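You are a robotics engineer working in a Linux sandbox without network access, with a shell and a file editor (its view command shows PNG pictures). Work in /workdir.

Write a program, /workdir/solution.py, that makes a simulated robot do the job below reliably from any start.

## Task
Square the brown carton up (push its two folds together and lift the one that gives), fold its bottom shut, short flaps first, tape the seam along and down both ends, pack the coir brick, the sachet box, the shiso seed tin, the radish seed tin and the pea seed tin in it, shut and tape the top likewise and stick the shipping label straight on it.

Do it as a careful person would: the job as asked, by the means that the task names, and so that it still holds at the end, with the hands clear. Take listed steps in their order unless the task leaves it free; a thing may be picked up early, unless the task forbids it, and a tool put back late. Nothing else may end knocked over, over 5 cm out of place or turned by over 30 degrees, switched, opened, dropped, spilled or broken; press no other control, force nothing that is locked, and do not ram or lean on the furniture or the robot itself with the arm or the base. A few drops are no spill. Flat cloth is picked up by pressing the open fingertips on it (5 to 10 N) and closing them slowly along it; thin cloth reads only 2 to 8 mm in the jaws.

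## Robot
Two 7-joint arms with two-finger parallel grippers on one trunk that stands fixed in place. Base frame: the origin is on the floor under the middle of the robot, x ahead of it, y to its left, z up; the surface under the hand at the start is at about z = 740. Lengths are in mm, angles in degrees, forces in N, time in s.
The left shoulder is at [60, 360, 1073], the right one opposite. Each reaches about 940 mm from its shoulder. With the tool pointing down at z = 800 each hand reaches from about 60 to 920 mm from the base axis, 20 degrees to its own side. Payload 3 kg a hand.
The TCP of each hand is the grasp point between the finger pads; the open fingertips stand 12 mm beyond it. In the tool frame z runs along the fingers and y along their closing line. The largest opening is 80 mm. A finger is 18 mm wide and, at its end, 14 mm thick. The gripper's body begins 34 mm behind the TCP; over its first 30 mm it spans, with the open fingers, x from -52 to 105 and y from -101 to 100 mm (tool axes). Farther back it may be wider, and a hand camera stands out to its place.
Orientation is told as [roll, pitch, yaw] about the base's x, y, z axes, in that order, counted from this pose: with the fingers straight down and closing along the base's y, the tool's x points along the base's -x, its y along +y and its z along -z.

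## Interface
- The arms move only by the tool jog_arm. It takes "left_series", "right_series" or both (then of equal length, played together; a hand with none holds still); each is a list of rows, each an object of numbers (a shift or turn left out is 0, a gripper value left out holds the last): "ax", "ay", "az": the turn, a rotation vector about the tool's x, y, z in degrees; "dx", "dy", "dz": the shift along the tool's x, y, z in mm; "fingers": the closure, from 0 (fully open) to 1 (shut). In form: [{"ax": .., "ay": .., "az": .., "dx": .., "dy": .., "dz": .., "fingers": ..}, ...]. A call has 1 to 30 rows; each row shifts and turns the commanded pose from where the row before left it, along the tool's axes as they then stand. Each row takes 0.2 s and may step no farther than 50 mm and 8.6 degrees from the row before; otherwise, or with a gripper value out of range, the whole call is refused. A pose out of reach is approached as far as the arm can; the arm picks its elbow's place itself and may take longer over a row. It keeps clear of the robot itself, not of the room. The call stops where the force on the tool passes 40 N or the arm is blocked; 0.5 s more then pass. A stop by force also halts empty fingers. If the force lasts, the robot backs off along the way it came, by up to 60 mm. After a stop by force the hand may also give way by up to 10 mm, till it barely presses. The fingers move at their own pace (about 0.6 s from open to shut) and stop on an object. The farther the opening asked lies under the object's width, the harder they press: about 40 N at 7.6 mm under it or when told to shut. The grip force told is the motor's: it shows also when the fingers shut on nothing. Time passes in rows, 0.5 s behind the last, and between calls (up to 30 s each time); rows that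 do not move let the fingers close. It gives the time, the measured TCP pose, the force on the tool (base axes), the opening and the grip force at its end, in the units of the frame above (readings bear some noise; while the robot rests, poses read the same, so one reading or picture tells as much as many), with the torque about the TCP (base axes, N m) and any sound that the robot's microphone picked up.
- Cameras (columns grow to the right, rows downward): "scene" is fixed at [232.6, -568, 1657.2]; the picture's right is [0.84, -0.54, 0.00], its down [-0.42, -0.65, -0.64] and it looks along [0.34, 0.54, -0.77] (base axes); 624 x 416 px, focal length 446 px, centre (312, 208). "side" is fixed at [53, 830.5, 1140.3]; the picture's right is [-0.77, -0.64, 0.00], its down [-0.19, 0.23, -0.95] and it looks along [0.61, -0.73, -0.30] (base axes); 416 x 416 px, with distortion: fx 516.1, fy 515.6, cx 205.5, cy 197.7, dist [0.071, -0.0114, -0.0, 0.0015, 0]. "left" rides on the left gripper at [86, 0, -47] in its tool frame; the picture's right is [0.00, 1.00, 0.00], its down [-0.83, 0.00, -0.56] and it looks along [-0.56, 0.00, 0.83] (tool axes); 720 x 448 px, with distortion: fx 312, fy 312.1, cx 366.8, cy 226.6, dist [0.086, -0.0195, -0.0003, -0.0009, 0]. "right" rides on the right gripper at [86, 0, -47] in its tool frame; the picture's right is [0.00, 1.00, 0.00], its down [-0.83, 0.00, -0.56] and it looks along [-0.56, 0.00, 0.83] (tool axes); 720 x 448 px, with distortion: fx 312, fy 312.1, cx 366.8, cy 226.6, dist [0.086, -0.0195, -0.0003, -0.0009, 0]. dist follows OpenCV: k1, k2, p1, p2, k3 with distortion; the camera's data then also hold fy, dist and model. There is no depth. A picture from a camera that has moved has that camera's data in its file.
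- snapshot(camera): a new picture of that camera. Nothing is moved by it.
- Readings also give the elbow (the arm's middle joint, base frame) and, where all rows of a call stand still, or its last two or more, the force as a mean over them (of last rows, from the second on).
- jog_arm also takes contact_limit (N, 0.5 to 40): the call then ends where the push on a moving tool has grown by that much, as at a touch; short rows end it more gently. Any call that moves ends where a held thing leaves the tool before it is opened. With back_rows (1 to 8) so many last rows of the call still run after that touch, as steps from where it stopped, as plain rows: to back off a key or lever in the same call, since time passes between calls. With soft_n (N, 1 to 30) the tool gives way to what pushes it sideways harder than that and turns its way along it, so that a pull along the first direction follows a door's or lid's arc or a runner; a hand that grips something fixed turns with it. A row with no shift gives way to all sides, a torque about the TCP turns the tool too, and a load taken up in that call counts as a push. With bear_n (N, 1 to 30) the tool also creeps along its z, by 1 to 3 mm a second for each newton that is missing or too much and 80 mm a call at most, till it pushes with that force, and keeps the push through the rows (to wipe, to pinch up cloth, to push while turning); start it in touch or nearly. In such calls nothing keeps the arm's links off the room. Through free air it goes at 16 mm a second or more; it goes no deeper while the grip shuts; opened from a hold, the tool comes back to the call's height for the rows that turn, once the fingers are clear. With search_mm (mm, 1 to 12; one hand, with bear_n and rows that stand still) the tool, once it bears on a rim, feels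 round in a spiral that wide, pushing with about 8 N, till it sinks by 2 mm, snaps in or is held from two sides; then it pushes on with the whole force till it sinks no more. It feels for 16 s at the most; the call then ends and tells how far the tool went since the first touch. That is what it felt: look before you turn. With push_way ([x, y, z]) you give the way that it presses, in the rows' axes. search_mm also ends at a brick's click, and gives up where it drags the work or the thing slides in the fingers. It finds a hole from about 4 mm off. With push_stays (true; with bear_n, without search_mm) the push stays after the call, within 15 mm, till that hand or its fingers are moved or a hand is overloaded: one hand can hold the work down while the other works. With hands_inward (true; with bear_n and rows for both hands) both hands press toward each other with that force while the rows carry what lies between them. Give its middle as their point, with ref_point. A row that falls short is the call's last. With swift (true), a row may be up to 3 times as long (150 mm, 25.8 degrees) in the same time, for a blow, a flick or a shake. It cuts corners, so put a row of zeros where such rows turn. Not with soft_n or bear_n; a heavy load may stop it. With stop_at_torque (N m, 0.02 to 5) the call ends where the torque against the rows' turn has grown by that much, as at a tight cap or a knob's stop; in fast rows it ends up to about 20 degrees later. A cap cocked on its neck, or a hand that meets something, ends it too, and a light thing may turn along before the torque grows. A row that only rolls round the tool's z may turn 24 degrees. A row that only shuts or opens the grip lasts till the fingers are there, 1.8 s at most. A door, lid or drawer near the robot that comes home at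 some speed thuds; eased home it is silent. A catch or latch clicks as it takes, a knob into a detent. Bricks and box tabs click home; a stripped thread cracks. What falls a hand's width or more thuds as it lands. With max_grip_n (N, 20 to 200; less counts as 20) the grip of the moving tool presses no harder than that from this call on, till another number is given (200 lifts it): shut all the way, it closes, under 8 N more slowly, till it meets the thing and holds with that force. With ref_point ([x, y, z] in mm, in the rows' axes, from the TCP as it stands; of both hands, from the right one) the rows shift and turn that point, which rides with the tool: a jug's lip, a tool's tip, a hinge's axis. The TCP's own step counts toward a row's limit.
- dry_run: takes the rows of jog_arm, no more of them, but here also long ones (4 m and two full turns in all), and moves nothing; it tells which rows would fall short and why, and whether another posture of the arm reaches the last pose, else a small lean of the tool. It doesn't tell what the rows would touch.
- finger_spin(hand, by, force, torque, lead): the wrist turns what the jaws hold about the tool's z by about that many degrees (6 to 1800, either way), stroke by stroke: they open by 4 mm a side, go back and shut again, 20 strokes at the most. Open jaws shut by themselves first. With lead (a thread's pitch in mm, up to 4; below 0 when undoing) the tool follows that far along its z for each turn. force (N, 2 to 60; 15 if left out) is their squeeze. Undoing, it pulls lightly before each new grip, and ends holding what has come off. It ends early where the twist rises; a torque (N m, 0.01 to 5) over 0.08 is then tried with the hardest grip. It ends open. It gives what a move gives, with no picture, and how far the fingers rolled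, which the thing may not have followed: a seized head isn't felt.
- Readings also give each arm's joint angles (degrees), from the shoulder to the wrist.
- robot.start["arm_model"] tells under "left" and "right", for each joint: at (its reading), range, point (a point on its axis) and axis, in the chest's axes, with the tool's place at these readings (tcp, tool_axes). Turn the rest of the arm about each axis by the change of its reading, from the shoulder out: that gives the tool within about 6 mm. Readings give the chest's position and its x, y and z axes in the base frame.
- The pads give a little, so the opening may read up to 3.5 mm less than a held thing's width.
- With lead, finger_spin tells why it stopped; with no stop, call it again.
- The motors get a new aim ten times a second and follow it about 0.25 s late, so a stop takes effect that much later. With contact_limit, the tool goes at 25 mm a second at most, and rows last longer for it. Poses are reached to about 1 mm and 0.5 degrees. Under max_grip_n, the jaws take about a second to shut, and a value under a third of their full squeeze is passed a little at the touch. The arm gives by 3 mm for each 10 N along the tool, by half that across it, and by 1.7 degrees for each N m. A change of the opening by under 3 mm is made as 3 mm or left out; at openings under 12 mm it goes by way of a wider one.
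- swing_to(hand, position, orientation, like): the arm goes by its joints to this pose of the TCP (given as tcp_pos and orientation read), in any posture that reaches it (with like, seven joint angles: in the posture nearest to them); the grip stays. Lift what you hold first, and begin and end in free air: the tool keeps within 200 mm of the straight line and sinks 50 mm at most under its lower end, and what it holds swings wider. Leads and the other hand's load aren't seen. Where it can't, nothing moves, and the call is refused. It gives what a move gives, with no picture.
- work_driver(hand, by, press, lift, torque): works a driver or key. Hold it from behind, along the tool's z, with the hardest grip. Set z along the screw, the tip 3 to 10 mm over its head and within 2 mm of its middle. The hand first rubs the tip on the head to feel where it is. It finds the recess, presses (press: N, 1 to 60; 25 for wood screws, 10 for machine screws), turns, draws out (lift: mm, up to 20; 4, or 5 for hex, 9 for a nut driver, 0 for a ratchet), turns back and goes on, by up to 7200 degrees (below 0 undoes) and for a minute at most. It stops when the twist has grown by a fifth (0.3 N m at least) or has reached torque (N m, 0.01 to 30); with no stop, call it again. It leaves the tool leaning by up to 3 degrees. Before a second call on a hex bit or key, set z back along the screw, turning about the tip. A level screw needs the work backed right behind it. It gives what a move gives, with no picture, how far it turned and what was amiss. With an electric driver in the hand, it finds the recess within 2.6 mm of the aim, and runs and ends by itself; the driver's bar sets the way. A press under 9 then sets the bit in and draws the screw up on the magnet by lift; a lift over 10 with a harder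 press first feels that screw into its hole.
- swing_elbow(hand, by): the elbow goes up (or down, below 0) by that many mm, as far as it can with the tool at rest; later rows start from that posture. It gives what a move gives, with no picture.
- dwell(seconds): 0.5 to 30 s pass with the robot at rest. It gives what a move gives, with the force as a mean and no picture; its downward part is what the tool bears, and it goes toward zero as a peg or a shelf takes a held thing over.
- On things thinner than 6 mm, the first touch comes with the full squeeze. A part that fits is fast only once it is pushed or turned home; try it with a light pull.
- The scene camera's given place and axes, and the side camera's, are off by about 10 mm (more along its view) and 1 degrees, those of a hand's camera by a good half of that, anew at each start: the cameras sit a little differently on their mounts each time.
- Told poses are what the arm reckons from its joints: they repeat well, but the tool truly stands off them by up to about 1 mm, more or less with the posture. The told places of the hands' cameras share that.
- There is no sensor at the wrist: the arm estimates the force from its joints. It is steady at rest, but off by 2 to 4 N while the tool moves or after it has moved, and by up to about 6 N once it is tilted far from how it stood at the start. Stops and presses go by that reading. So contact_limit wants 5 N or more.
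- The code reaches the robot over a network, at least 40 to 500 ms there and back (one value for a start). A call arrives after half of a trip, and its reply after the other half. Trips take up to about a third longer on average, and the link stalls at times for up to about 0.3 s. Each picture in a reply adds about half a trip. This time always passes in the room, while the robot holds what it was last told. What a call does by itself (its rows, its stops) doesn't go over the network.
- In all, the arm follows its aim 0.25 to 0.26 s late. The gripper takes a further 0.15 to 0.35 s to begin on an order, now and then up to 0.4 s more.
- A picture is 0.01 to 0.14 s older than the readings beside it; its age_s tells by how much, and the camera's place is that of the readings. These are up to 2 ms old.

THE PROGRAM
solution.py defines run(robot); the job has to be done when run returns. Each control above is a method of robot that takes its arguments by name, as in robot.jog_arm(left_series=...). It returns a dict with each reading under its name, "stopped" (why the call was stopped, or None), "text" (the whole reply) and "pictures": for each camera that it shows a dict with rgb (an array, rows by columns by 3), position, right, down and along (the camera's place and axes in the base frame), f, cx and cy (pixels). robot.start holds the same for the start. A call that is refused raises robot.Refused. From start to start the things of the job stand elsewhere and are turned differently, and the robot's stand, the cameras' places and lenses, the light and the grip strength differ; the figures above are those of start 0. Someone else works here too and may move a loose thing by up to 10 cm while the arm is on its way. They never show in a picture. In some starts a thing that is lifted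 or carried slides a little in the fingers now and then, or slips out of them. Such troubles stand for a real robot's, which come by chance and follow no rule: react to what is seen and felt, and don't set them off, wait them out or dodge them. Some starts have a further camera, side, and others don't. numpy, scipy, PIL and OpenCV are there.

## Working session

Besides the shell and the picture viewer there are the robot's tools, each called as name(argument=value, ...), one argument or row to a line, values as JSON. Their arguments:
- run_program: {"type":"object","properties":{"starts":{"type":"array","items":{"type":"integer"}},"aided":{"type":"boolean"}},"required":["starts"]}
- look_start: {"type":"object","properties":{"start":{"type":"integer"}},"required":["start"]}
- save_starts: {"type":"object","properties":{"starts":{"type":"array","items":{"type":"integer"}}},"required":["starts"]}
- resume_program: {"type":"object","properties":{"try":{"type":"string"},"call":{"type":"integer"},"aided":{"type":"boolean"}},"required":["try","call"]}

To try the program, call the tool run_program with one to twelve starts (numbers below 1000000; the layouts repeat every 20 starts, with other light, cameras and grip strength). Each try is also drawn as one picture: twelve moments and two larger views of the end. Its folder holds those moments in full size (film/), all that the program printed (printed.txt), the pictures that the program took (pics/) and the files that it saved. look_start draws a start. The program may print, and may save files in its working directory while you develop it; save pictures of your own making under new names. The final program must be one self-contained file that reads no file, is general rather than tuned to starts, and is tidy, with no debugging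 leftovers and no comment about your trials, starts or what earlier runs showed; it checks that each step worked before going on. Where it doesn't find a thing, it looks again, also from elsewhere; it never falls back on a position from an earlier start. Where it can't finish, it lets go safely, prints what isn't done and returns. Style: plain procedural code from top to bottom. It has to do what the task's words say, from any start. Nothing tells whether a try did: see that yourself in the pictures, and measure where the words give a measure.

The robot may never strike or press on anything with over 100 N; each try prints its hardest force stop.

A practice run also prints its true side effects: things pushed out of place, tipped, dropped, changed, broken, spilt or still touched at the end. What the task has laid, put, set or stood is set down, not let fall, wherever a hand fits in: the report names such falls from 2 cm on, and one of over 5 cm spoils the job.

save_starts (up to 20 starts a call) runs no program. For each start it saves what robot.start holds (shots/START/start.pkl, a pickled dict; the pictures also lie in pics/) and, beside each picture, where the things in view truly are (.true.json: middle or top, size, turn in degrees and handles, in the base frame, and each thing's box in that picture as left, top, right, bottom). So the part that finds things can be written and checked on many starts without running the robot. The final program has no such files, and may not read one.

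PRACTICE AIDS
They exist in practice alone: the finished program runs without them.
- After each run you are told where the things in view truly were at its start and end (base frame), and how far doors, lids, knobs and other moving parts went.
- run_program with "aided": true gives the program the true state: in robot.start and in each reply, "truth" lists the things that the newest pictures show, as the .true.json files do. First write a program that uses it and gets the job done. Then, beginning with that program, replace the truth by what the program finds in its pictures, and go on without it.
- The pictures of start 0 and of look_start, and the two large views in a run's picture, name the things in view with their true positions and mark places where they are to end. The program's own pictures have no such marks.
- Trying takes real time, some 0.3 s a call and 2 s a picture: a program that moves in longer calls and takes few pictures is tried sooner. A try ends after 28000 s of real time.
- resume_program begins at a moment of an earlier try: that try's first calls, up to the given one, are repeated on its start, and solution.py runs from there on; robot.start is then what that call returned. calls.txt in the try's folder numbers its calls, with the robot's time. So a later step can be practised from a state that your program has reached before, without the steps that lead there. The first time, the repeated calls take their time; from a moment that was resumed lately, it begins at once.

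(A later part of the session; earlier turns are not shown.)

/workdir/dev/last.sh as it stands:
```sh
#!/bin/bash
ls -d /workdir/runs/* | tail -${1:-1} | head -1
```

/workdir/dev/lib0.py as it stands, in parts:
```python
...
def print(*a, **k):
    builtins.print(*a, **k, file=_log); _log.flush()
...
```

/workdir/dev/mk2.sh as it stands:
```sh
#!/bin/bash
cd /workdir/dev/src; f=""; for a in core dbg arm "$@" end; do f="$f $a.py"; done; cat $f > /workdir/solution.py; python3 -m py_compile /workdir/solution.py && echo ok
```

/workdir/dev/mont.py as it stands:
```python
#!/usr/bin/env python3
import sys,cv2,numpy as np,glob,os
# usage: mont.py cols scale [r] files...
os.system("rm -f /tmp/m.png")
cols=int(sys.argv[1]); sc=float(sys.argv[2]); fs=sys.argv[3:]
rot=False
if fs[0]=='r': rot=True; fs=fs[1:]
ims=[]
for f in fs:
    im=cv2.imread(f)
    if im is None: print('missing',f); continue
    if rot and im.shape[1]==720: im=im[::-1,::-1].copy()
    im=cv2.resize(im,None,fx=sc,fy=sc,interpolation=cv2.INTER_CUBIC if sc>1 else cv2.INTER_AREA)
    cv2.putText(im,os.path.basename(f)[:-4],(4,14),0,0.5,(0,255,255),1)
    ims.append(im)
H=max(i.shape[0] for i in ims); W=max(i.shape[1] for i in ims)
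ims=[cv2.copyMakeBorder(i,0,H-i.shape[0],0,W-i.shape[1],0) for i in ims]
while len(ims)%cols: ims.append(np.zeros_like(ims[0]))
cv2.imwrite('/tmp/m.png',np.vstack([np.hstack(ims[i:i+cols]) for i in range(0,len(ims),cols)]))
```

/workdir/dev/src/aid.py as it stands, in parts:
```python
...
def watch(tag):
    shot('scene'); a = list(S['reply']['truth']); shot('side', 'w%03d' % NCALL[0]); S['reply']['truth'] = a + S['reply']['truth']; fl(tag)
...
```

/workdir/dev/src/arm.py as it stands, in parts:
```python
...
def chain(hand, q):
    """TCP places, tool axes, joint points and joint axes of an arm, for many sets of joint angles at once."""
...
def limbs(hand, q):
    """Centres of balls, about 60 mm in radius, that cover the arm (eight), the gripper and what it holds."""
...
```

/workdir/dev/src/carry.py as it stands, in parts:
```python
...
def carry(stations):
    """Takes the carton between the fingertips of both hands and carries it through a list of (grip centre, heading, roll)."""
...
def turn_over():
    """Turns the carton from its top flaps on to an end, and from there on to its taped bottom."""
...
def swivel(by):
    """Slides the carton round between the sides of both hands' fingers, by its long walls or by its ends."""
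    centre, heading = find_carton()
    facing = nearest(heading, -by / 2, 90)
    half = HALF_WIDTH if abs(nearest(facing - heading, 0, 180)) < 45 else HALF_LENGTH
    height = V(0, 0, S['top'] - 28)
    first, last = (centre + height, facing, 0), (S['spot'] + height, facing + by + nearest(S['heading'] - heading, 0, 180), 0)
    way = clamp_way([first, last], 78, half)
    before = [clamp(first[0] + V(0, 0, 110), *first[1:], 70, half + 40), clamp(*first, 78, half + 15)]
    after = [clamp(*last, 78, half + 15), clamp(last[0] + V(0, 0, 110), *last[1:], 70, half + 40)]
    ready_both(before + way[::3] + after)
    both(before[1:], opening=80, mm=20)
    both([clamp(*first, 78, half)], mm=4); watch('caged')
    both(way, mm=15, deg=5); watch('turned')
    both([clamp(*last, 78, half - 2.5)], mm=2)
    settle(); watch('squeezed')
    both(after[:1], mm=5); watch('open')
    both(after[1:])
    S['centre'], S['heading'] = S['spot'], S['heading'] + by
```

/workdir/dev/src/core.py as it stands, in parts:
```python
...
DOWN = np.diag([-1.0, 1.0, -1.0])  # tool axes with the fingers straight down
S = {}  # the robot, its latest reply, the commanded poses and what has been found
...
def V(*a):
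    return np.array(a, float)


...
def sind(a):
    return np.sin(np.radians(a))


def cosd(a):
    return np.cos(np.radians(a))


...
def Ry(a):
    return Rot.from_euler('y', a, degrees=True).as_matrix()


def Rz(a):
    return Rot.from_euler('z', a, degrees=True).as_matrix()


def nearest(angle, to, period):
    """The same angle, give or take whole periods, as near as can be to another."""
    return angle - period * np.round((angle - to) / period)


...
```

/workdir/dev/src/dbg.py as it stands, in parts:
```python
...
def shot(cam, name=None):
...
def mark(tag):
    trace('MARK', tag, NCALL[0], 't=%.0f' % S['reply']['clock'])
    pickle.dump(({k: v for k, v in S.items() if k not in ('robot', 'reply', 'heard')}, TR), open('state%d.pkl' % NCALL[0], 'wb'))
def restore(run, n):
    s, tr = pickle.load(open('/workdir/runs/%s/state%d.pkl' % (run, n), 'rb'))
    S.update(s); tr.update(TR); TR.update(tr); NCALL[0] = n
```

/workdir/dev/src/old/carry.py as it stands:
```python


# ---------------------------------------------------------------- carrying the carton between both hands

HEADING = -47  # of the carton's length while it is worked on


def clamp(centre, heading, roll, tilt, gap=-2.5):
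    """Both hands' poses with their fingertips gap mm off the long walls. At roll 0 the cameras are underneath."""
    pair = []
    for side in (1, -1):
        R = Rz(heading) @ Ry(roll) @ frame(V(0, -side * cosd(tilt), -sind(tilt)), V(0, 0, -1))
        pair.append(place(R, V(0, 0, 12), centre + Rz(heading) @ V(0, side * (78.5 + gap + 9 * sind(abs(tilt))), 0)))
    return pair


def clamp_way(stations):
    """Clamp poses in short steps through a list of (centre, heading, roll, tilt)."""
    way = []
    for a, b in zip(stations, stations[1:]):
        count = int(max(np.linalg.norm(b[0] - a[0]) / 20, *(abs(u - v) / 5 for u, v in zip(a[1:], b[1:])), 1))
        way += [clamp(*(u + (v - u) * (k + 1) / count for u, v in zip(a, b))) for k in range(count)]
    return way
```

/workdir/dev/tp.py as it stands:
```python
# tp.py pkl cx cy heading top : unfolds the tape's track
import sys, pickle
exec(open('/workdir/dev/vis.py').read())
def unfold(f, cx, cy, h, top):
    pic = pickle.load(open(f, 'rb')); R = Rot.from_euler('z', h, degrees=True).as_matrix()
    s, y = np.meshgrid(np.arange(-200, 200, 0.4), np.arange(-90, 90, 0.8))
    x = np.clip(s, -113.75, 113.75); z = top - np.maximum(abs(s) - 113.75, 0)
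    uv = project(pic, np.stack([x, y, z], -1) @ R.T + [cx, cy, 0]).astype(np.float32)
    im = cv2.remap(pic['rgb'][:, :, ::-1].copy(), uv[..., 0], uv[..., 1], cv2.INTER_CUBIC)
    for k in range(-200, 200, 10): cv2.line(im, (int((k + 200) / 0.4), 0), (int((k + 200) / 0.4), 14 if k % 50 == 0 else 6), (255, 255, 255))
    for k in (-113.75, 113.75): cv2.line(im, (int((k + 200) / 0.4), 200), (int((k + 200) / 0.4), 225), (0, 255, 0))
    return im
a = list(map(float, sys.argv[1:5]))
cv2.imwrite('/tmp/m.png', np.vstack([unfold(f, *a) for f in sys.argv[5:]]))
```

```bash
cd /workdir; d=$(dev/last.sh); echo $d; grep -v swung $d/log.txt | cut -c1-200
```

```text
/workdir/runs/073_start16
spot [560.  -1.   0.]
carton [560.1   0.5   0. ] -49.0
ready right direct 1/q7
   best 31/q4
   plan 16 1 17
gun None
ready right direct -99/jp
   best 27/q4
   plan 18 1 39
ready right direct 28/q4
gun None
ready left direct 20/q4
held #190 t=293 c=[502.0, -50.0, 866.0] yaw -49.0 tilt 90 [89.0] baB=90 frB=90 leB=90 riB=90 | FL[ 1.7  0.2 11.9] FR[0.1 0.9 0.8]
ready right direct 19/q6
 qL [ 40.  12.  -5. 129.   7.  30. -20.] qR [ -98.   36.  109.  145.  -74.   37. -117.]
gripped #196 roller [326.  -52.6 767.3] F [-0.9  0.   2.9] Ty 0.10 w 21.9 gun [ 1.1 -0.7  0.4] FL [ 0.9 -0.1 13.5] [502, -50] -49 
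grip 20.0
near #200 roller [171.6  -1.  926.4] F [-1.2  0.4 -0.9] Ty -0.24 w 21.9 gun [ 2.6 -0.4 -0.1] FL [ 1.3  0.1 12.9] [502, -50] -49 
 qL [ 40.  12.  -5. 129.   7.  30. -20.] qR [-62.  71.  80. 108.  -2.  21. -28.]
wall 1.5 #207 roller [128.7  -0.5 887. ] F [ 3.   0.3 -0.9] Ty -0.44 w 21.9 gun [ 1.3 -0.5  0.4] FL [ 0.2  0.2 13.4] [502, -50] -49 ['rip']
pressed #209 roller [128.3  -0.3 886.2] F [ 5.1  0.1 -1.5] Ty -0.53 w 21.9 gun [ 1.8 -0.8  0.6] FL [-0.2  0.2 13.5] [502, -50] -49 
low #210 roller [127.8  -0.6 860. ] F [ 2.9  0.5 -1.7] Ty -0.66 w 22.1 gun [ 1.5 -0.3  0.2] FL [-0.1  0.2 13.3] [502, -50] -49 ['rip']
high #211 roller [126.5  -0.5 913.4] F [ 2.8 -0.9 -1.3] Ty -0.60 w 22.4 gun [1.3 1.  0.7] FL [ 0.2  0.2 13.4] [502, -50] -49 ['rip']
top 0.0 #219 roller [102.4   0.5 932.3] F [-1.4  0.3  3.3] Ty 0.29 w 21.9 gun [ 1.5 -1.  -0.1] FL [ 0.8  0.4 13.2] [502, -50] -49 ['rip']
pressed #221 roller [101.2   0.5 931.4] F [-0.8  0.7  7.1] Ty 0.66 w 21.9 gun [ 1.9 -1.3  0.2] FL [ 0.7  0.5 13.2] [502, -50] -49 
end #222 roller [-12.5  -1.  930.1] F [0.2 0.9 6.1] Ty 0.57 w 22.1 gun [ 2.2 -2.   0.4] FL [ 0.9  0.6 13.1] [502, -50] -49 ['rip, rip, rip']
   #223 t=364 ['heard: snap']
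off #223 roller [100.7  -0.9 977.5] F [-1.7 -0.5 -1.3] Ty 0.01 w 21.9 gun [ 2.4 -1.3  0.7] FL [ 0.7  0.5 13.1] [502, -50] -49 ['snap']
back #226 roller [326.3 -54.2 780.4] F [-1.2  0.6 -3.8] Ty 0.19 w 21.9 gun [ 2.  -0.9  0.4] FL [ 0.3  0.  13.9] [502, -50] -49 
released #232 t=384 c=[501.0, -50.0, 866.0] yaw -49.0 tilt 90 [89.0] baB=90 frB=90 leB=90 riB=90 | FL[ 0.8 -0.4 -0.4] FR[-1.1  1.8 -0.9]
{'name': 'red tape gun', 'centre': [593.0, -235.0, 769.0], 'size': [307.0, 125.0, 58.0], 'yaw': 2.0, 'tilt': 0, 'foot_top_z': [740.0, 798.0], 'handles': [[500.0, -256.0, 769.0]]}
MARK half 234 t=386
carton [559.1   0.5   0. ] -49.0
ready left direct 26/q4
ready right direct 16/q3
caged #244 t=401 c=[501.0, -50.0, 866.0] yaw -49.0 tilt 90 [89.0] baB=90 frB=90 leB=90 riB=90 | FL[ 3.3  0.9 -0.5] FR[ 0.1 -0.7  0.8]
turned #248 t=410 c=[607.0, -61.0, 866.0] yaw 40.0 tilt 90 [89.0] baB=90 frB=90 leB=90 riB=90 | FL[ 0.   1.3 -0.1] FR[0.2 0.1 0.5]
squeezed #252 t=414 c=[608.0, -61.0, 866.0] yaw 40.0 tilt 90 [89.0] baB=90 frB=90 leB=90 riB=90 | FL[-2.8  5.   0.4] FR[ 3.6 -3.5  0.1]
open #255 t=418 c=[607.0, -60.0, 866.0] yaw 40.0 tilt 90 [89.0] baB=90 frB=90 leB=90 riB=90 | FL[1.1 0.1 0.7] FR[-0.3  1.1 -0.1]
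carton [557.5  -1.    0. ] 40.0
ready left direct 21/q4
ready right direct 1/q3
   best 24/q4
   plan 14 2 11
caged #271 t=443 c=[607.0, -60.0, 866.0] yaw 41.0 tilt 90 [89.0] baB=90 frB=90 leB=90 riB=90 | FL[2.2 1.9 1. ] FR[-1.5 -2.   0.6]
turned #274 t=451 c=[619.0, 49.0, 866.0] yaw 130.0 tilt 90 [89.0] baB=90 frB=90 leB=90 riB=90 | FL[0.8 1.  0.5] FR[0.5 0.3 0.2]
squeezed #278 t=455 c=[619.0, 48.0, 866.0] yaw 131.0 tilt 90 [89.0] baB=90 frB=90 leB=90 riB=90 | FL[-2.1  3.7  0.4] FR[ 3.4 -3.5  0.3]
open #281 t=458 c=[618.0, 49.0, 866.0] yaw 131.0 tilt 90 [89.0] baB=90 frB=90 leB=90 riB=90 | FL[ 1.3 -1.3 -0.2] FR[-0.6  1.1 -0.5]
MARK round 282 t=460
carton [559.9  -1.5   0. ] -49.0
ready right direct 3/q7
   best 29/q4
   plan 15 1 17
gun None
ready left direct 20/q4
held #297 t=480 c=[619.0, 49.0, 866.0] yaw 131.0 tilt 90 [89.0] baB=90 frB=90 leB=90 riB=90 | FL[ 0.6  0.3 12.5] FR[0.1 0.  1.5]
ready right direct -4/q6
   best 21/jp
   plan 17 1 23
 qL [ 69.  14. -34. 128.  20.  32. -29.] qR [-104.   28.  113.  146.  -67.   29. -121.]
gripped #304 roller [325.2 -50.2 768. ] F [-0.6  1.4  5.4] Ty 0.00 w 21.9 gun [-0.8 -0.4  0.2] FL [-0.1  0.5 12. ] [619, 49] 131 
grip 20.2
near #308 roller [172.3  -0.7 926.1] F [-2.  -0.5 -1.8] Ty -0.13 w 21.9 gun [ 0.1 -0.5  0.8] FL [-1.   1.  12.8] [619, 49] 131 
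 qL [ 69.  14. -34. 128.  20.  32. -29.] qR [-60.  65.  78. 107.  12.  22. -37.]
wall -1.5 #317 roller [126.5   0.1 886.6] F [ 2.3  0.9 -0.7] Ty -0.37 w 21.9 gun [ 0.3 -1.   0.8] FL [-0.3  0.6 12.7] [619, 49] 131 
pressed #319 roller [125.5  -0.1 885.9] F [ 4.2  1.6 -0.3] Ty -0.53 w 21.9 gun [-0.  -0.4  0.8] FL [-0.8  0.4 12.9] [619, 49] 131 ['rip']
low #320 roller [125.2   0.  860. ] F [3.6 1.2 0.5] Ty -0.64 w 21.9 gun [-0.2 -0.   0.8] FL [-1.3  0.7 12.9] [619, 49] 131 ['rip']
high #321 roller [124.3  -0.6 912.5] F [ 3.3  1.6 -3. ] Ty -0.47 w 22.1 gun [0.1 0.4 0. ] FL [-0.8  0.9 12.4] [619, 49] 131 ['rip']
top 0.0 #329 roller [103.7   0.5 930.9] F [-1.8  1.6  1.8] Ty 0.17 w 21.9 gun [-0.1 -1.1  0.8] FL [-0.6  0.9 12.1] [619, 49] 131 
pressed #331 roller [102.1   0.5 930.2] F [-0.9  1.4  6.4] Ty 0.57 w 21.9 gun [-0.1 -0.6  0.5] FL [ 0.1  1.1 12.1] [619, 49] 131 ['rip']
end #332 roller [-13.1   0.4 929.9] F [1.4 1.6 4.1] Ty 0.61 w 21.9 gun [ 0.1 -1.6  0.1] FL [-0.1  0.8 12.1] [619, 49] 131 ['rip, rip, rip']
   #333 t=556 ['heard: snap']
off #333 roller [ 99.6   1.1 977.7] F [-1.6  1.1 -2.5] Ty 0.07 w 21.9 gun [-0.1 -0.8 -0.1] FL [-1.   0.6 12.8] [619, 49] 131 ['snap']
back #336 roller [323.7 -50.3 781.4] F [-0.4  2.  -2.9] Ty 0.16 w 21.9 gun [-0.  -1.4 -0.2] FL [ 0.6 -0.4 12. ] [619, 49] 131 
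released #342 t=576 c=[619.0, 49.0, 866.0] yaw 131.0 tilt 90 [89.0] baB=90 frB=90 leB=90 riB=90 | FL[ 1.1  0.3 -1.1] FR[0.8 0.6 0.4]
{'name': 'red tape gun', 'centre': [591.0, -234.0, 769.0], 'size': [307.0, 125.0, 58.0], 'yaw': 2.0, 'tilt': 0, 'foot_top_z': [740.0, 798.0], 'handles': [[498.0, -254.0, 769.0]]}
MARK taped 344 t=579
```

```bash
cd /workdir; d=$(dev/last.sh); ls $d/tape*; python3 dev/mont.py 2 0.9 $d/tape*.png $d/w341.png $d/w342.png 2>/dev/null || python3 dev/mont.py 2 0.9 $d/tape*.png; ls $d | tr '\n' ' '
```

```text
/workdir/runs/073_start16/tape233.pkl
/workdir/runs/073_start16/tape233.png
/workdir/runs/073_start16/tape343.pkl
/workdir/runs/073_start16/tape343.png
missing /workdir/runs/073_start16/w342.png
calls.txt film film.png gun172.pkl gun172.png gun183.pkl gun183.png gun290.pkl gun290.png log.txt pics printed.txt solution.py state234.pkl state282.pkl state344.pkl tape233.pkl tape233.png tape343.pkl tape343.png w189.pkl w189.png w231.pkl w231.png w243.pkl w243.png w247.pkl w247.png w251.pkl w251.png w254.pkl w254.png w270.pkl w270.png w273.pkl w273.png w277.pkl w277.png w280.pkl w280.png w296.pkl w296.png w341.pkl w341.png 
```

View /tmp/m.png

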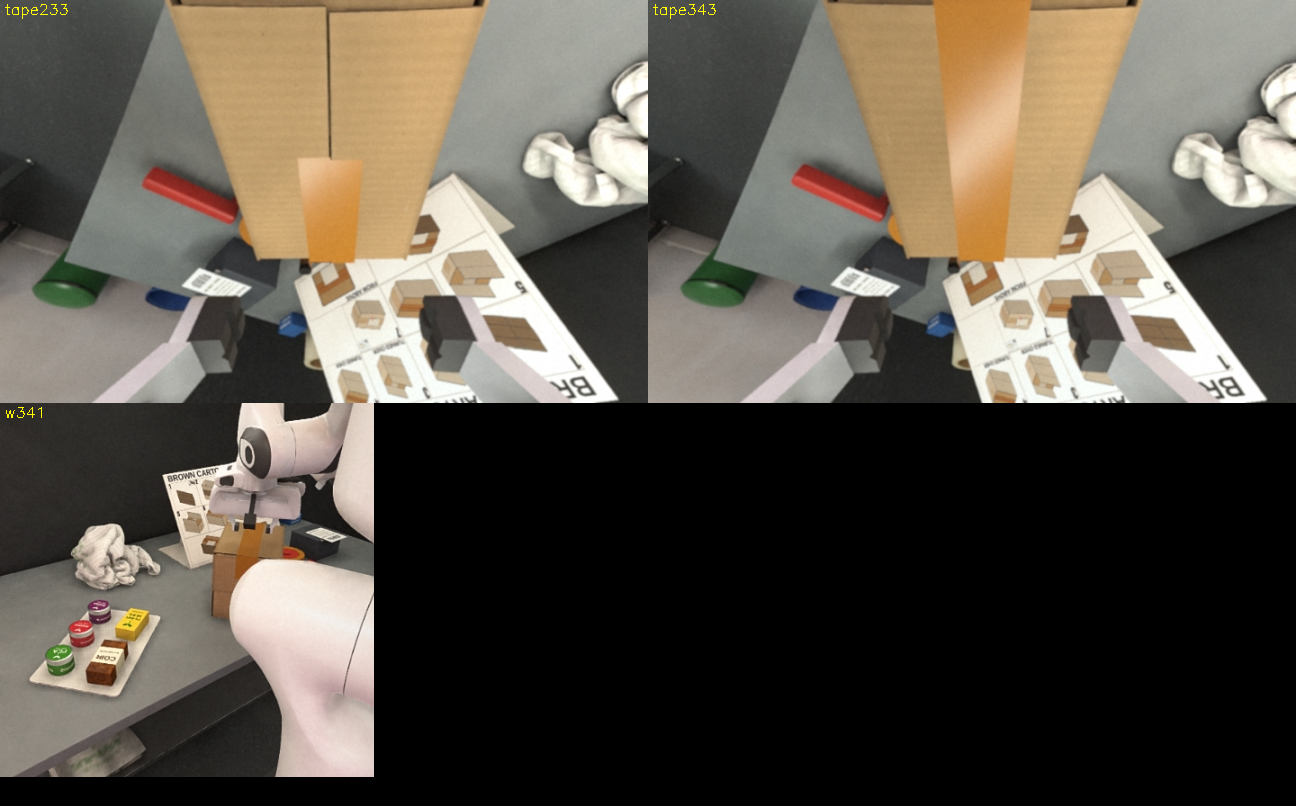

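View /workdir/runs/073_start16/film.png

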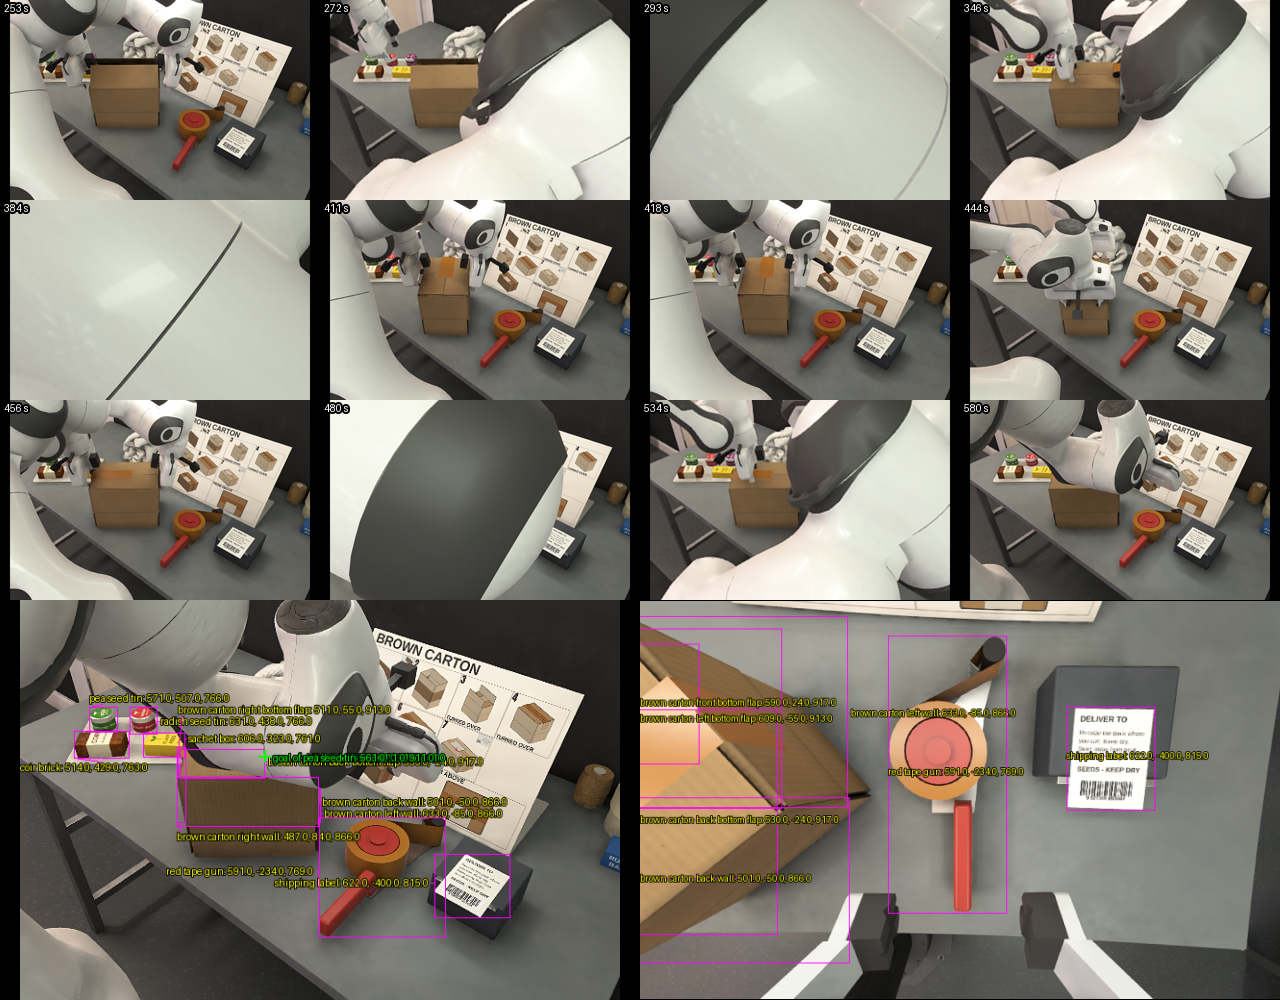

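```bash
cd /workdir/dev/src; cat > t9.py <<'E'
def trial():
    restore('073_start16', 344)
    shot('right', 'wall')
    swivel(50); mark('straight')
    turn_over(); mark('upright')
    watch('end')
E
sed -i 's/S\[.heading.\] + by$/nearest(S['"'"'heading'"'"'] + by, 0, 180)/' carry.py; tail -2 carry.py; python3 - <<'E'
s=open('/workdir/dev/src/carry.py').read()
s=s.replace("nearest(S['heading'] + by, 0, 180)","S['heading'] + by")
open('/workdir/dev/src/carry.py','w').write(s)
E
../mk2.sh square carry flaps tape aid t9
```

```text
    both(after[1:])
    S['centre'], S['heading'] = S['spot'], nearest(S['heading'] + by, 0, 180)
ok
```

resume_program(
  try="073_start16",
  call=344,
  aided=true,
)

```text
start 16: the program ran to its end; ended at 657 s after 55 calls; force stops 0; side effects: kit carton back top is still touched; kit carton front top is still touched; picture: runs/074_start16/film.png
truly, at the start (base frame, mm): brown carton middle [560.0, 105.0, 742.0], turned -90.0 degrees; coir brick middle [514.0, 429.0, 763.0], turned 44.0 degrees; brown carton inside top [515.0, 105.0, 818.0], turned -90.0 degrees; sachet box middle [606.0, 323.0, 761.0], turned 37.0 degrees; shiso seed tin middle [691.0, 368.0, 766.0], turned 33.0 degrees; radish seed tin middle [631.0, 438.0, 766.0], turned 43.0 degrees; pea seed tin middle [571.0, 507.0, 766.0], turned 53.0 degrees; shipping label middle [622.0, -400.0, 815.0], turned -90.0 degrees; brown carton back bottom flap middle [471.0, -45.0, 751.0], turned to 0.0 degrees (shut 90.0, open 0.0); brown carton right bottom flap middle [475.0, -80.0, 744.0], turned to -0.0 degrees (shut 90.0, open 0.0); brown carton back wall middle [560.0, -45.0, 751.0], turned to 178.0 degrees (shut 90.0, open 0.0);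 brown carton right wall middle [560.0, -80.0, 744.0], turned to 2.0 degrees (shut 90.0, open 0.0); picking board middle [595.0, 406.0, 743.0], turned 41.0 degrees; brown carton back top flap middle [649.0, -45.0, 751.0], turned to 0.0 degrees (shut 90.0, open 0.0); brown carton right top flap middle [645.0, -80.0, 744.0], turned to -0.0 degrees (shut 90.0, open 0.0); brown carton front bottom flap middle [471.0, 105.0, 742.0], turned to 0.0 degrees (shut 90.0, open 0.0)
truly, at the end (base frame, mm): brown carton middle [559.0, 77.0, 792.0], turned 0.0 degrees; coir brick middle [514.0, 429.0, 763.0], turned 44.0 degrees; sachet box middle [606.0, 323.0, 761.0], turned 37.0 degrees; shiso seed tin middle [691.0, 368.0, 766.0], turned 33.0 degrees; radish seed tin middle [631.0, 438.0, 766.0], turned 43.0 degrees; pea seed tin middle [571.0, 507.0, 766.0], turned 53.0 degrees; shipping label middle [622.0, -400.0, 815.0], turned -90.0 degrees; brown carton back top flap middle [562.0, -76.0, 881.0], turned to 0.3 degrees (shut 90.0, open 0.0); brown carton front top flap middle [559.0, 77.0, 881.0], turned to 0.7 degrees (shut 90.0, open 0.0); brown carton back wall middle [562.0, -77.0, 793.0], turned to 91.0 degrees (shut 90.0, open 0.0); brown carton right top flap middle [672.0, 1.0, 877.0], turned to 0.0 degrees (shut 90.0, open 0.0); brown carton right wall middle [672.0, 1.0, 793.0], turned to 89.0 degrees (shut 90.0, open 0.0); brown carton front bottom flap middle [559.0, 39.0, 742.0], turned to 90.2 degrees (shut 90.0, open 0.0); red tape gun middle [591.0, -234.0, 769.0], turned 2.0 degrees; brown carton left top flap middle [449.0, 0.0, 877.0], turned to 0.2 degrees (shut 90.0, open 0.0); brown carton left wall middle [449.0, -1.0, 793.0], turned to 89.0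 degrees (shut 90.0, open 0.0)
truly, parts that move: brown carton back bottom flap turns from 90 (shut) to 0 (open) degrees: 0 at the start, 0 to 90.3 on the way, 89.9 at the end; brown carton right bottom flap turns from 90 (shut) to 0 (open) degrees: -0 at the start, -0 to 90 on the way, 89.9 at the end; brown carton back wall turns from 90 (shut) to 0 (open) degrees: 178 at the start, 91 to 178 on the way, 91 at the end; brown carton right wall turns from 90 (shut) to 0 (open) degrees: 2 at the start, 2 to 89 on the way, 89 at the end; brown carton back top flap turns from 90 (shut) to 0 (open) degrees: 0 at the start, 0 to 0.6 on the way, 0.3 at the end; brown carton right top flap turns from 90 (shut) to 0 (open) degrees: -0 at the start, -0 to -0 on the way, 0 at the end; brown carton front bottom flap turns from 90 (shut) to 0 (open) degrees: 0 at the start, 0 to 90.3 on the way, 90.2 at the end; brown carton left bottom flap turns from 90 (shut) to 0 (open) degrees: 89 at the start, 89 to 90 on the way, 89.9 at the end
```

```bash
cd /workdir; d=$(dev/last.sh); echo $d; grep -v swung $d/log.txt | cut -c1-200; python3 dev/tp.py 560 -0.5 -49 918.75 $d/wall.pkl runs/073_start16/tape343.pkl
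```

```text
/workdir/runs/074_start16
carton [560.9  -1.5   0. ] 131.0
ready left direct 31/sh
ready right direct 22/q4
caged #355 t=594 c=[618.0, 49.0, 866.0] yaw 131.0 tilt 90 [91.0] baB=90 frB=90 leB=90 riB=90 | FL[ 3.2  1.5 -1.1] FR[-1.  -1.6  2.6]
turned #358 t=600 c=[548.0, 77.0, 866.0] yaw 180.0 tilt 90 [91.0] baB=90 frB=90 leB=90 riB=90 | FL[1.  1.2 0.3] FR[-0.6 -2.7  0.9]
squeezed #362 t=604 c=[548.0, 76.0, 866.0] yaw 180.0 tilt 90 [91.0] baB=90 frB=90 leB=90 riB=90 | FL[1.2 7.6 0.8] FR[ 0.  -8.5  1.3]
open #365 t=607 c=[548.0, 76.0, 866.0] yaw 180.0 tilt 90 [91.0] baB=90 frB=90 leB=90 riB=90 | FL[ 0.9 -0.9  0.5] FR[0.4 0.7 1.2]
MARK straight 366 t=610
carton [548.  -1.   0.] 180.0
ready left direct 34/tb
ready right direct 23/q3
clamped #377 t=623 c=[548.0, 76.0, 866.0] yaw 180.0 tilt 90 [89.0] baB=90 frB=90 leB=90 riB=90 | FL[-0.5 10.2  0.6] FR[ 1.2 -8.1  3.4]
carried #380 t=631 c=[592.0, 77.0, 867.0] yaw -30.0 tilt 90 [89.0] baB=90 frB=90 leB=90 riB=90 | FL[ 0.5  7.  -1.8] FR[-0.2 -4.9  3.7]
down #383 t=633 c=[593.0, 76.0, 855.0] yaw -24.0 tilt 90 [89.0] baB=90 frB=90 leB=90 riB=90 | FL[ 0.5  7.2 -0.9] FR[-0.5 -5.4  4.1]
open #386 t=636 c=[591.0, 77.0, 854.0] yaw -89.0 tilt 91 [89.0] baB=90 frB=90 leB=90 riB=90 | FL[ 0.  -1.7  0. ] FR[-0.8  2.   2.5]
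ready left direct 0/tb
   best 0/tb
ready right direct 1/tb
   best 1/tb
clamped #394 t=648 c=[593.0, 78.0, 854.0] yaw -91.0 tilt 91 [89.0] baB=90 frB=90 leB=90 riB=90 | FL[0.8 8.9 0.7] FR[-0.8 -7.   3.2]
   #395 t=655 ['the right wrist leant on something, up to 18 N', 'stops so far: 1', 'stopped in row 27 (right hand): the arm was blocked (hand on something outside); the commanded pose is now the meas
           ^^^^^^^^^^^^^^^^^^^^^^^^^^^^^^^^^^^^^^^^^^^^^^^^^^^^^^^^^^^^^^^^
  File "solution.py", line 473, in carry
    both(way[:-1], mm=20, deg=5); watch('carried')
    ~~~~^^^^^^^^^^^^^^^^^^^^^^^^
  File "solution.py", line 166, in both
    return move(dict(zip(HANDS, zip(*pairs))), **options)
  File "solution.py", line 150, in move
    raise Trouble(stopped)
<run_path>.Trouble: stopped in row 27 (right hand): the arm was blocked (hand on something outside); the commanded pose is now the measured one

TROUBLE stopped in row 27 (right hand): the arm was blocked (hand on something outside); the commanded pose is now the measured one
 qL [ 24.  44. -19. 113. 105.  97.  24.] qR [-135.  -54.  138.  114.  120.  112.   30.]
 #395 t=655 c=[559.0, 77.0, 792.0] yaw 0.0 tilt 90 [89.0] baB=90 frB=90 riB=90 | FL[-0.3  0.2 -1. ] FR[-0.1  1.5  3.7]
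left [606.1  91.1 857.3] [-82.2, 87.8, 8.1]
right [606.7 -90.3 856.9] [94.2, 87.9, 4.4]
```

View /tmp/m.png

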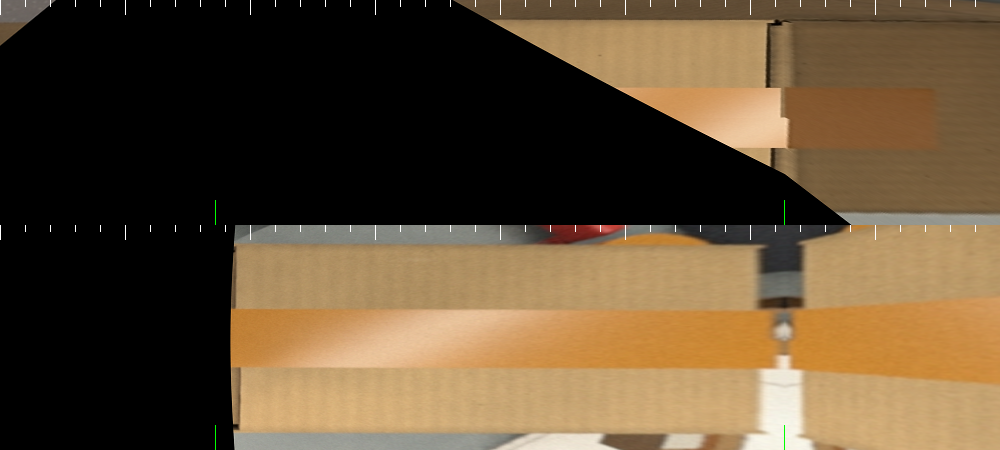

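```bash
cd /workdir/dev; cat off2.py; cat > k16.py <<'E'
exec(open('off2.py').read())
q = V(-135,-54,138,114,120,112,30)[None]
p,R,pts,axes = chain('right', q)
print(p, pts[0], axes[0], sep='\n')
print(limbs('right', q)[0])
E
python3 k16.py; python3 mont.py 2 0.8 $(./last.sh)/stop_*.png
```

```text
# offline harness on the src code
import pickle, sys
for _f in ('core', 'arm', 'carry', 'tape'): exec(open('/workdir/dev/src/%s.py' % _f).read())
np.set_printoptions(precision=0, suppress=True, linewidth=220)
_s = pickle.load(open('/workdir/shots/0/start.pkl', 'rb'))
S['load'] = dict(left=[], right=[]); S['model'] = _s['arm_model']; S['chest'] = V(0, 0, 1073); S['shelf'] = 690; S['centre'] = V(555, -35, 0)
LIMITS = ['q1', 'q2', 'q3', 'q4', 'q5', 'q6', 'q7', 'ms', 'co', 'tb', 'sh', 'jp']
trace = print
def best(h, poses, q=None):
    way, least = postures(h, poses, q)
    i = least.min(1).argmax()
    return round(least[i].min()), LIMITS[least[i].argmin()], way[i]
def free_best(h, poses, n=500, jump=22):
    """best least leeway with the elbow free"""
    low, high = np.transpose(S['model'][h]['range']); rng = np.random.default_rng(1)
    st = [poses[0]] + [between(a, b, t) for a, b in zip(poses, poses[1:]) for t in fractions(a, b, 50, 8)]
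    val = None; hist = []
    for p in st:
        q, miss = solve(h, p, low + (high - low) * rng.uniform(0.05, 0.95, (n, 7)), 25, bounded=True)
        if val is not None:
            keep = np.argsort(-val)[:n]
            q2, m2 = solve(h, p, prev[keep] + rng.normal(0, 4, (len(keep), 7)), 5); q, miss = np.vstack([q, q2]), np.r_[miss, m2]
        q = q[miss < 2]; lw = leeway(h, q); l = lw.min(1)
        ok = l > -10; q, l, lw = q[ok], l[ok], lw[ok]
        if len(q) == 0: return -99, '--', None
        if val is None: val = l; arg = None
        else:
            c = np.where(abs(q[:, None] - prev[None]).max(2) < jump, val[None], -99); arg = c.argmax(1)
            val = np.minimum(l, c.max(1))
        prev = q; hist.append((q, arg, lw))
    i = val.argmax(); b = val[i]; way = []; lws = []
    for q, arg, lw in hist[::-1]:
        way.append(q[i]); lws.append(lw[i])
        if arg is not None: i = arg[i]
    return round(b), LIMITS[np.min(lws, 0).argmin()], np.array(way[::-1])
[[608. -96. 855.]]
[[  60. -360. 1073.]
 [  60. -360. 1073.]
 [ 241. -179. 1259.]
 [ 305. -193. 1209.]
 [ 560. -302.  931.]
 [ 560. -302.  931.]
 [ 607. -196.  855.]]
[[ 0.  0.  1.]
 [ 1. -1.  0.]
 [ 1.  1.  1.]
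 [-0.  1. -1.]
 [ 0. -0. -1.]
 [ 1. -0.  1.]
 [ 0.  1. -0.]]
[[ 183. -276. 1141.]
 [ 305. -193. 1209.]
 [ 369. -220. 1140.]
 [ 432. -247. 1070.]
 [ 496. -275. 1000.]
 [ 560. -302.  931.]
 [ 605. -336.  856.]
 [ 606. -246.  855.]
 [ 662. -167.  857.]
 [ 552. -165.  854.]
 [ 606. -161.  915.]
 [ 608. -131.  855.]]
```

View /tmp/m.png

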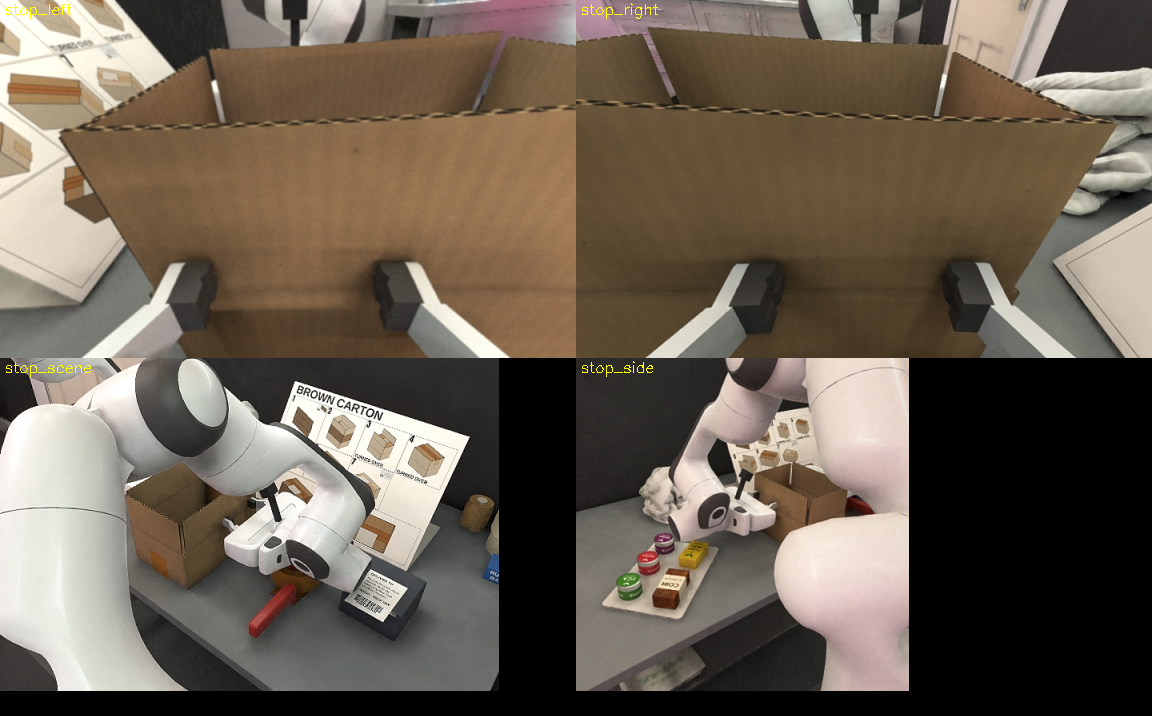

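```bash
cd /workdir/dev; cat > lay2.py <<'E'
import json, glob, numpy as np, pickle
np.set_printoptions(precision=0, suppress=True, linewidth=220)
ALL = {}
for n in range(20):
    T = {}
    for f in glob.glob('/workdir/shots/%d/pics/*.true.json' % n):
        j = json.load(open(f))
        for t in (j if isinstance(j, list) else j.get('things', j.get('truth'))): T[t['name']] = t
    ALL[n] = T
    L = T.get('shipping label'); g = T.get('red tape gun')
    s = '%2d L %s gun %s |' % (n, L and np.array(L['centre'][:2]), g and np.array(g['centre'][:2]))
    spot = np.array([np.clip(560, L['centre'][0] - 70, L['centre'][0] + 15), (g['centre'][1] if g else L['centre'][1] + 180) + 250]) if L else np.zeros(2)
    for k in ('coir brick', 'sachet box', 'shiso seed tin', 'radish seed tin', 'pea seed tin'):
        t = T.get(k); s += ' %s %s%s' % (k[:2], t and np.array(t['centre'][:2]) - spot, t and (' %.0f' % t['yaw'] if 'tin' not in k else ''))
    print(s, 'board', T.get('picking board', {}).get('yaw'))
pickle.dump(ALL, open('/workdir/dev/truth_all.pkl', 'wb'))
E
python3 lay2.py; python3 -c "
import pickle; A=pickle.load(open('/workdir/dev/truth_all.pkl','rb'))
for k in ('coir brick','sachet box','pea seed tin','shipping label','brown carton inside'): print(A[16].get(k))"
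```

```text
 0 L [ 639. -457.] gun None | co [-19. 431.] 35 sa [ 56. 313.] 28 sh [147. 345.] ra [ 98. 422.] pe [ 48. 500.] board 32.0
 1 L [ 512. -456.] gun None | co [ 69. 481.] -78 sa [-69. 458.] -85 sh [-76. 361.] ra [ 15. 376.] pe [106. 391.] board -81.0
 2 L [ 523. -452.] gun [ 500. -290.] | co [ 60. 358.] -153 sa [  3. 485.] -160 sh [-92. 467.] ra [-54. 383.] pe [-17. 299.] board -156.0
 3 L [ 662. -518.] gun None | co [ 27. 345.] -178 sa [ 30. 485.] 175 sh [-64. 509.] ra [-66. 417.] pe [-67. 325.] board None
 4 L [ 533. -408.] gun None | co [-54. 327.] 177 sa [-39. 466.] 170 sh [-131.  498.] ra [-140.  406.] pe [-150.  315.] board None
 5 L [ 483. -409.] gun [ 498. -236.] | co [-76. 382.] 77 sa [ 59. 345.] 70 sh [106. 429.] ra [ 17. 454.] pe [-72. 479.] board 74.0
 6 L [ 649. -406.] gun None | co [  8. 471.] 10 sa [ 25. 332.] 3 sh [121. 322.] ra [110. 413.] pe [ 99. 504.] board 7.0
 7 L [ 472. -400.] gun None | co [-102.  389.] 76 sa [ 32. 349.] 69 sh [ 80. 433.] ra [ -8. 459.] pe [-96. 485.] board 73.0
 8 L [ 622. -500.] gun None | co [ 67. 425.] -87 sa [-73. 426.] -94 sh [-96. 332.] ra [ -4. 331.] pe [ 88. 330.] board -90.0
 9 L [ 522. -550.] gun None | co [-94. 469.] 25 sa [-41. 340.] 18 sh [ 54. 355.] ra [ 19. 440.] pe [-16. 526.] board None
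10 L [ 700. -362.] gun [ 620. -154.] | co [-82. 335.] 103 sa [ 56. 360.] 96 sh [ 61. 457.] ra [-30. 440.] pe [-120.  424.] board None
11 L [ 660. -506.] gun [ 607. -323.] | co [-11. 327.] 98 sa [129. 338.] 91 sh [143. 434.] ra [ 52. 426.] pe [-40. 419.] board 95.0
12 L [ 622. -550.] gun None | co [ 83. 512.] -36 sa [ -5. 403.] -43 sh [ 55. 327.] ra [113. 399.] pe [170. 471.] board -39.0
13 L [ 488. -461.] gun None | co [-108.  428.] 34 sa [-35. 308.] 27 sh [ 57. 338.] ra [  9. 417.] pe [-39. 495.] board 31.0
14 L [ 672. -456.] gun None | co [-51. 465.] 32 sa [ 17. 343.] 25 sh [110. 370.] ra [ 65. 450.] pe [ 20. 530.] board 29.0
15 L [ 621. -471.] gun None | co [112. 379.] -168 sa [ 90. 517.] -175 sh [ -6. 524.] ra [  9. 433.] pe [ 23. 342.] board -171.0
16 L [ 622. -400.] gun None | co [-46. 399.] 44 sa [ 46. 293.] 37 sh [131. 338.] ra [ 71. 408.] pe [ 11. 477.] board 41.0
17 L [ 550. -454.] gun [ 490. -287.] | co [-36. 331.] -167 sa [-61. 468.] -174 sh [-158.  473.] ra [-141.  382.] pe [-124.  292.] board -170.0
18 L [ 621. -508.] gun [ 601. -327.] | co [120. 330.] 164 sa [166. 463.] 157 sh [ 84. 514.] ra [ 54. 427.] pe [ 24. 340.] board None
19 L [ 572. -450.] gun None | co [-66. 417.] 44 sa [ 25. 311.] 37 sh [111. 356.] ra [ 50. 426.] pe [-10. 495.] board 41.0
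{'name': 'coir brick', 'centre': [514.0, 429.0, 763.0], 'size': [52.0, 100.0, 34.0], 'yaw': 44.0, 'tilt': 0, 'foot_top_z': [746.0, 780.0], 'box': [314, 95, 431, 213]}
{'name': 'sachet box', 'centre': [606.0, 323.0, 761.0], 'size': [48.0, 85.0, 30.0], 'yaw': 37.0, 'tilt': 0, 'foot_top_z': [746.0, 776.0], 'box': [230, 194, 321, 273]}
{'name': 'pea seed tin', 'centre': [571.0, 507.0, 766.0], 'size': [54.0, 54.0, 40.0], 'yaw': 53.0, 'tilt': 0, 'foot_top_z': [746.0, 786.0], 'box': [418, 179, 477, 242]}
{'name': 'shipping label', 'centre': [622.0, -400.0, 815.0], 'size': [76.0, 100.0, 0.0], 'yaw': -90.0, 'tilt': 0, 'foot_top_z': [814.0, 816.0]}
{'name': 'brown carton inside', 'top': [515.0, 105.0, 818.0], 'size': [208.0, 138.0], 'yaw': -90.0}
```

```bash
cd /workdir/dev; cat > k17.py <<'E'
exec(open('off2.py').read())
np.set_printoptions(precision=1)
def boxpts(lo, hi, step=7):
    g = [np.linspace(a, b, max(int((b - a) / step) + 1, 2)) for a, b in zip(lo, hi)]
    P = np.stack(np.meshgrid(*g, indexing='ij'), -1).reshape(-1, 3)
    return P[((P == lo) | (P == hi)).any(1)]
HAND = np.vstack([boxpts((-20, -102, -105), (20, 102, -34)), boxpts((-52, -16, -82), (-20, 16, -45)), boxpts((73, -19, -84), (111, 19, -46)), boxpts((20, -6, -90), (73, 6, -62)),
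                  [(44 * cosd(a), 44 * sind(a), z) for a in range(0, 360, 20) for z in (-110, -140)]])
def fingers(w):
    return np.vstack([[(x, s * (w / 2 + t * (14 + (12 - z) * 0.22)), z) for x in (-9, 0, 9) for t in (0, 1) for z in (12, 0, -12, -24, -34)] for s in (1, -1)])
def seg(u, z, a, b):
    d = np.subtract(b, a); t = np.clip(((u - a[0]) * d[0] + (z - a[1]) * d[1]) / (d @ d), 0, 1)
    return np.hypot(u - a[0] - t * d[0], z - a[1] - t * d[1]) - 1.75
def clear(P, long_, short_, goods):
    x, y, z = abs(P[:, 0]), abs(P[:, 1]), P[:, 2]; out = []
    for u, v, h, zt, ang, half in ((y, x, 77, 845, long_, 114), (x, y, 112, 841, short_, 78)):
        d = np.minimum(seg(u, z, (h, 740), (h, zt)), seg(u, z, (h, zt), (h + 75 * sind(ang), zt + 75 * cosd(ang))))
        under = (u > h) & (u < h + 75 * sind(ang)) & (z < zt + (u - h) / np.tan(np.radians(max(ang, 1)))) | ((u > h) & (z < zt))
        d = np.where(under, -d, d)
        out.append(np.where(v > half, np.hypot(np.maximum(d, 0), v - half), d).min())
    for g in goods:
        if len(g) == 3: dh = np.hypot(P[:, 0] - g[0], P[:, 1] - g[1]) - 27
        else: dh = np.maximum(abs(P[:, 0] - g[0]) - g[3], abs(P[:, 1] - g[1]) - g[4])
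        out.append(np.maximum(dh, z - g[2]).min())
    return min(out)
def search(at, r, h, w, psis, long_, short_, goods, taus=(10, 15, 20, 25), lam=(0,), gap=3, depth=14):
    for tau in taus:
        best = (-99,)
        for psi in psis:
            for az in range(0, 360, 15):
              for l in lam:
                T = Rot.from_rotvec(np.radians(tau) * V(-sind(az), cosd(az), 0)).as_matrix()   # leans toward az
                R = T @ Rz(psi) @ Ry(l) @ DOWN
                c = V(*at, 745.5 + gap + r * sind(tau) + h / 2 * cosd(tau))
                p = c + T @ V(0, 0, h / 2 - depth + 12)
                k = clear(np.vstack([HAND, fingers(w + 8)]) @ R.T + p, long_, short_, goods)
                if k > best[0]: best = (round(k, 1), psi, az, l, p)
        print('   tau', tau, best)
for long_, short_ in ((78, 0), (78, 50), (50, 50)):
    print('flaps', long_, short_, 'tin at (-30,30), coir beside'); search((-30, 30), 27, 40, 54, range(0, 360, 10), long_, short_, [(29, 0, 781, 26, 50), (-30, -30, 787)], lam=(0, -15))
    print('  coir at (29,0)'); search((29, 0), 26, 34, 52, (90, 270), long_, short_, [], lam=(0, -10, -20))
E
OMP_NUM_THREADS=1 python3 k17.py
```

```text
flaps 78 0 tin at (-30,30), coir beside
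   tau 10 (np.float64(-7.5), 230, 300, 0, array([-28.4,  27.3, 790.6]))
   tau 15 (np.float64(-1.8), 320, 270, 0, array([-30. ,  25.3, 792.2]))
   tau 20 (np.float64(-3.0), 310, 285, 0, array([-28.4,  24.1, 793.4]))
   tau 25 (np.float64(-2.7), 300, 300, 0, array([-26.2,  23.4, 794.4]))
  coir at (29,0)
   tau 10 (np.float64(-10.6), 90, 135, 0, array([ 27.2,   1.8, 784.5]))
   tau 15 (np.float64(-6.9), 270, 225, 0, array([ 26.3,  -2.7, 786.1]))
   tau 20 (np.float64(-2.9), 90, 135, 0, array([ 25.4,   3.6, 787.5]))
   tau 25 (np.float64(-1.4), 270, 210, 0, array([ 23.5,  -3.2, 788.5]))
flaps 78 50 tin at (-30,30), coir beside
   tau 10 (np.float64(-7.5), 230, 300, 0, array([-28.4,  27.3, 790.6]))
   tau 15 (np.float64(-1.8), 320, 270, 0, array([-30. ,  25.3, 792.2]))
   tau 20 (np.float64(-3.0), 310, 285, 0, array([-28.4,  24.1, 793.4]))
   tau 25 (np.float64(-2.7), 300, 300, 0, array([-26.2,  23.4, 794.4]))
  coir at (29,0)
   tau 10 (np.float64(-10.6), 90, 135, 0, array([ 27.2,   1.8, 784.5]))
   tau 15 (np.float64(-6.9), 270, 225, 0, array([ 26.3,  -2.7, 786.1]))
   tau 20 (np.float64(-2.6), 90, 135, 0, array([ 25.4,   3.6, 787.5]))
   tau 25 (np.float64(-1.4), 270, 210, 0, array([ 23.5,  -3.2, 788.5]))
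flaps 50 50 tin at (-30,30), coir beside
   tau 10 (np.float64(-8.4), 110, 330, 0, array([-27.3,  28.4, 790.6]))
   tau 15 (np.float64(-7.3), 50, 315, 0, array([-26.7,  26.7, 792.2]))
   tau 20 (np.float64(-4.6), 40, 315, 0, array([-25.6,  25.6, 793.4]))
   tau 25 (np.float64(-2.7), 300, 300, 0, array([-26.2,  23.4, 794.4]))
  coir at (29,0)
   tau 10 (np.float64(-13.6), 270, 240, 0, array([ 27.7,  -2.3, 784.5]))
   tau 15 (np.float64(-10.1), 270, 225, 0, array([ 26.3,  -2.7, 786.1]))
   tau 20 (np.float64(-2.8), 270, 225, 0, array([ 25.4,  -3.6, 787.5]))
   tau 25 (np.float64(-1.5), 90, 135, 0, array([ 24.5,   4.5, 788.5]))
```

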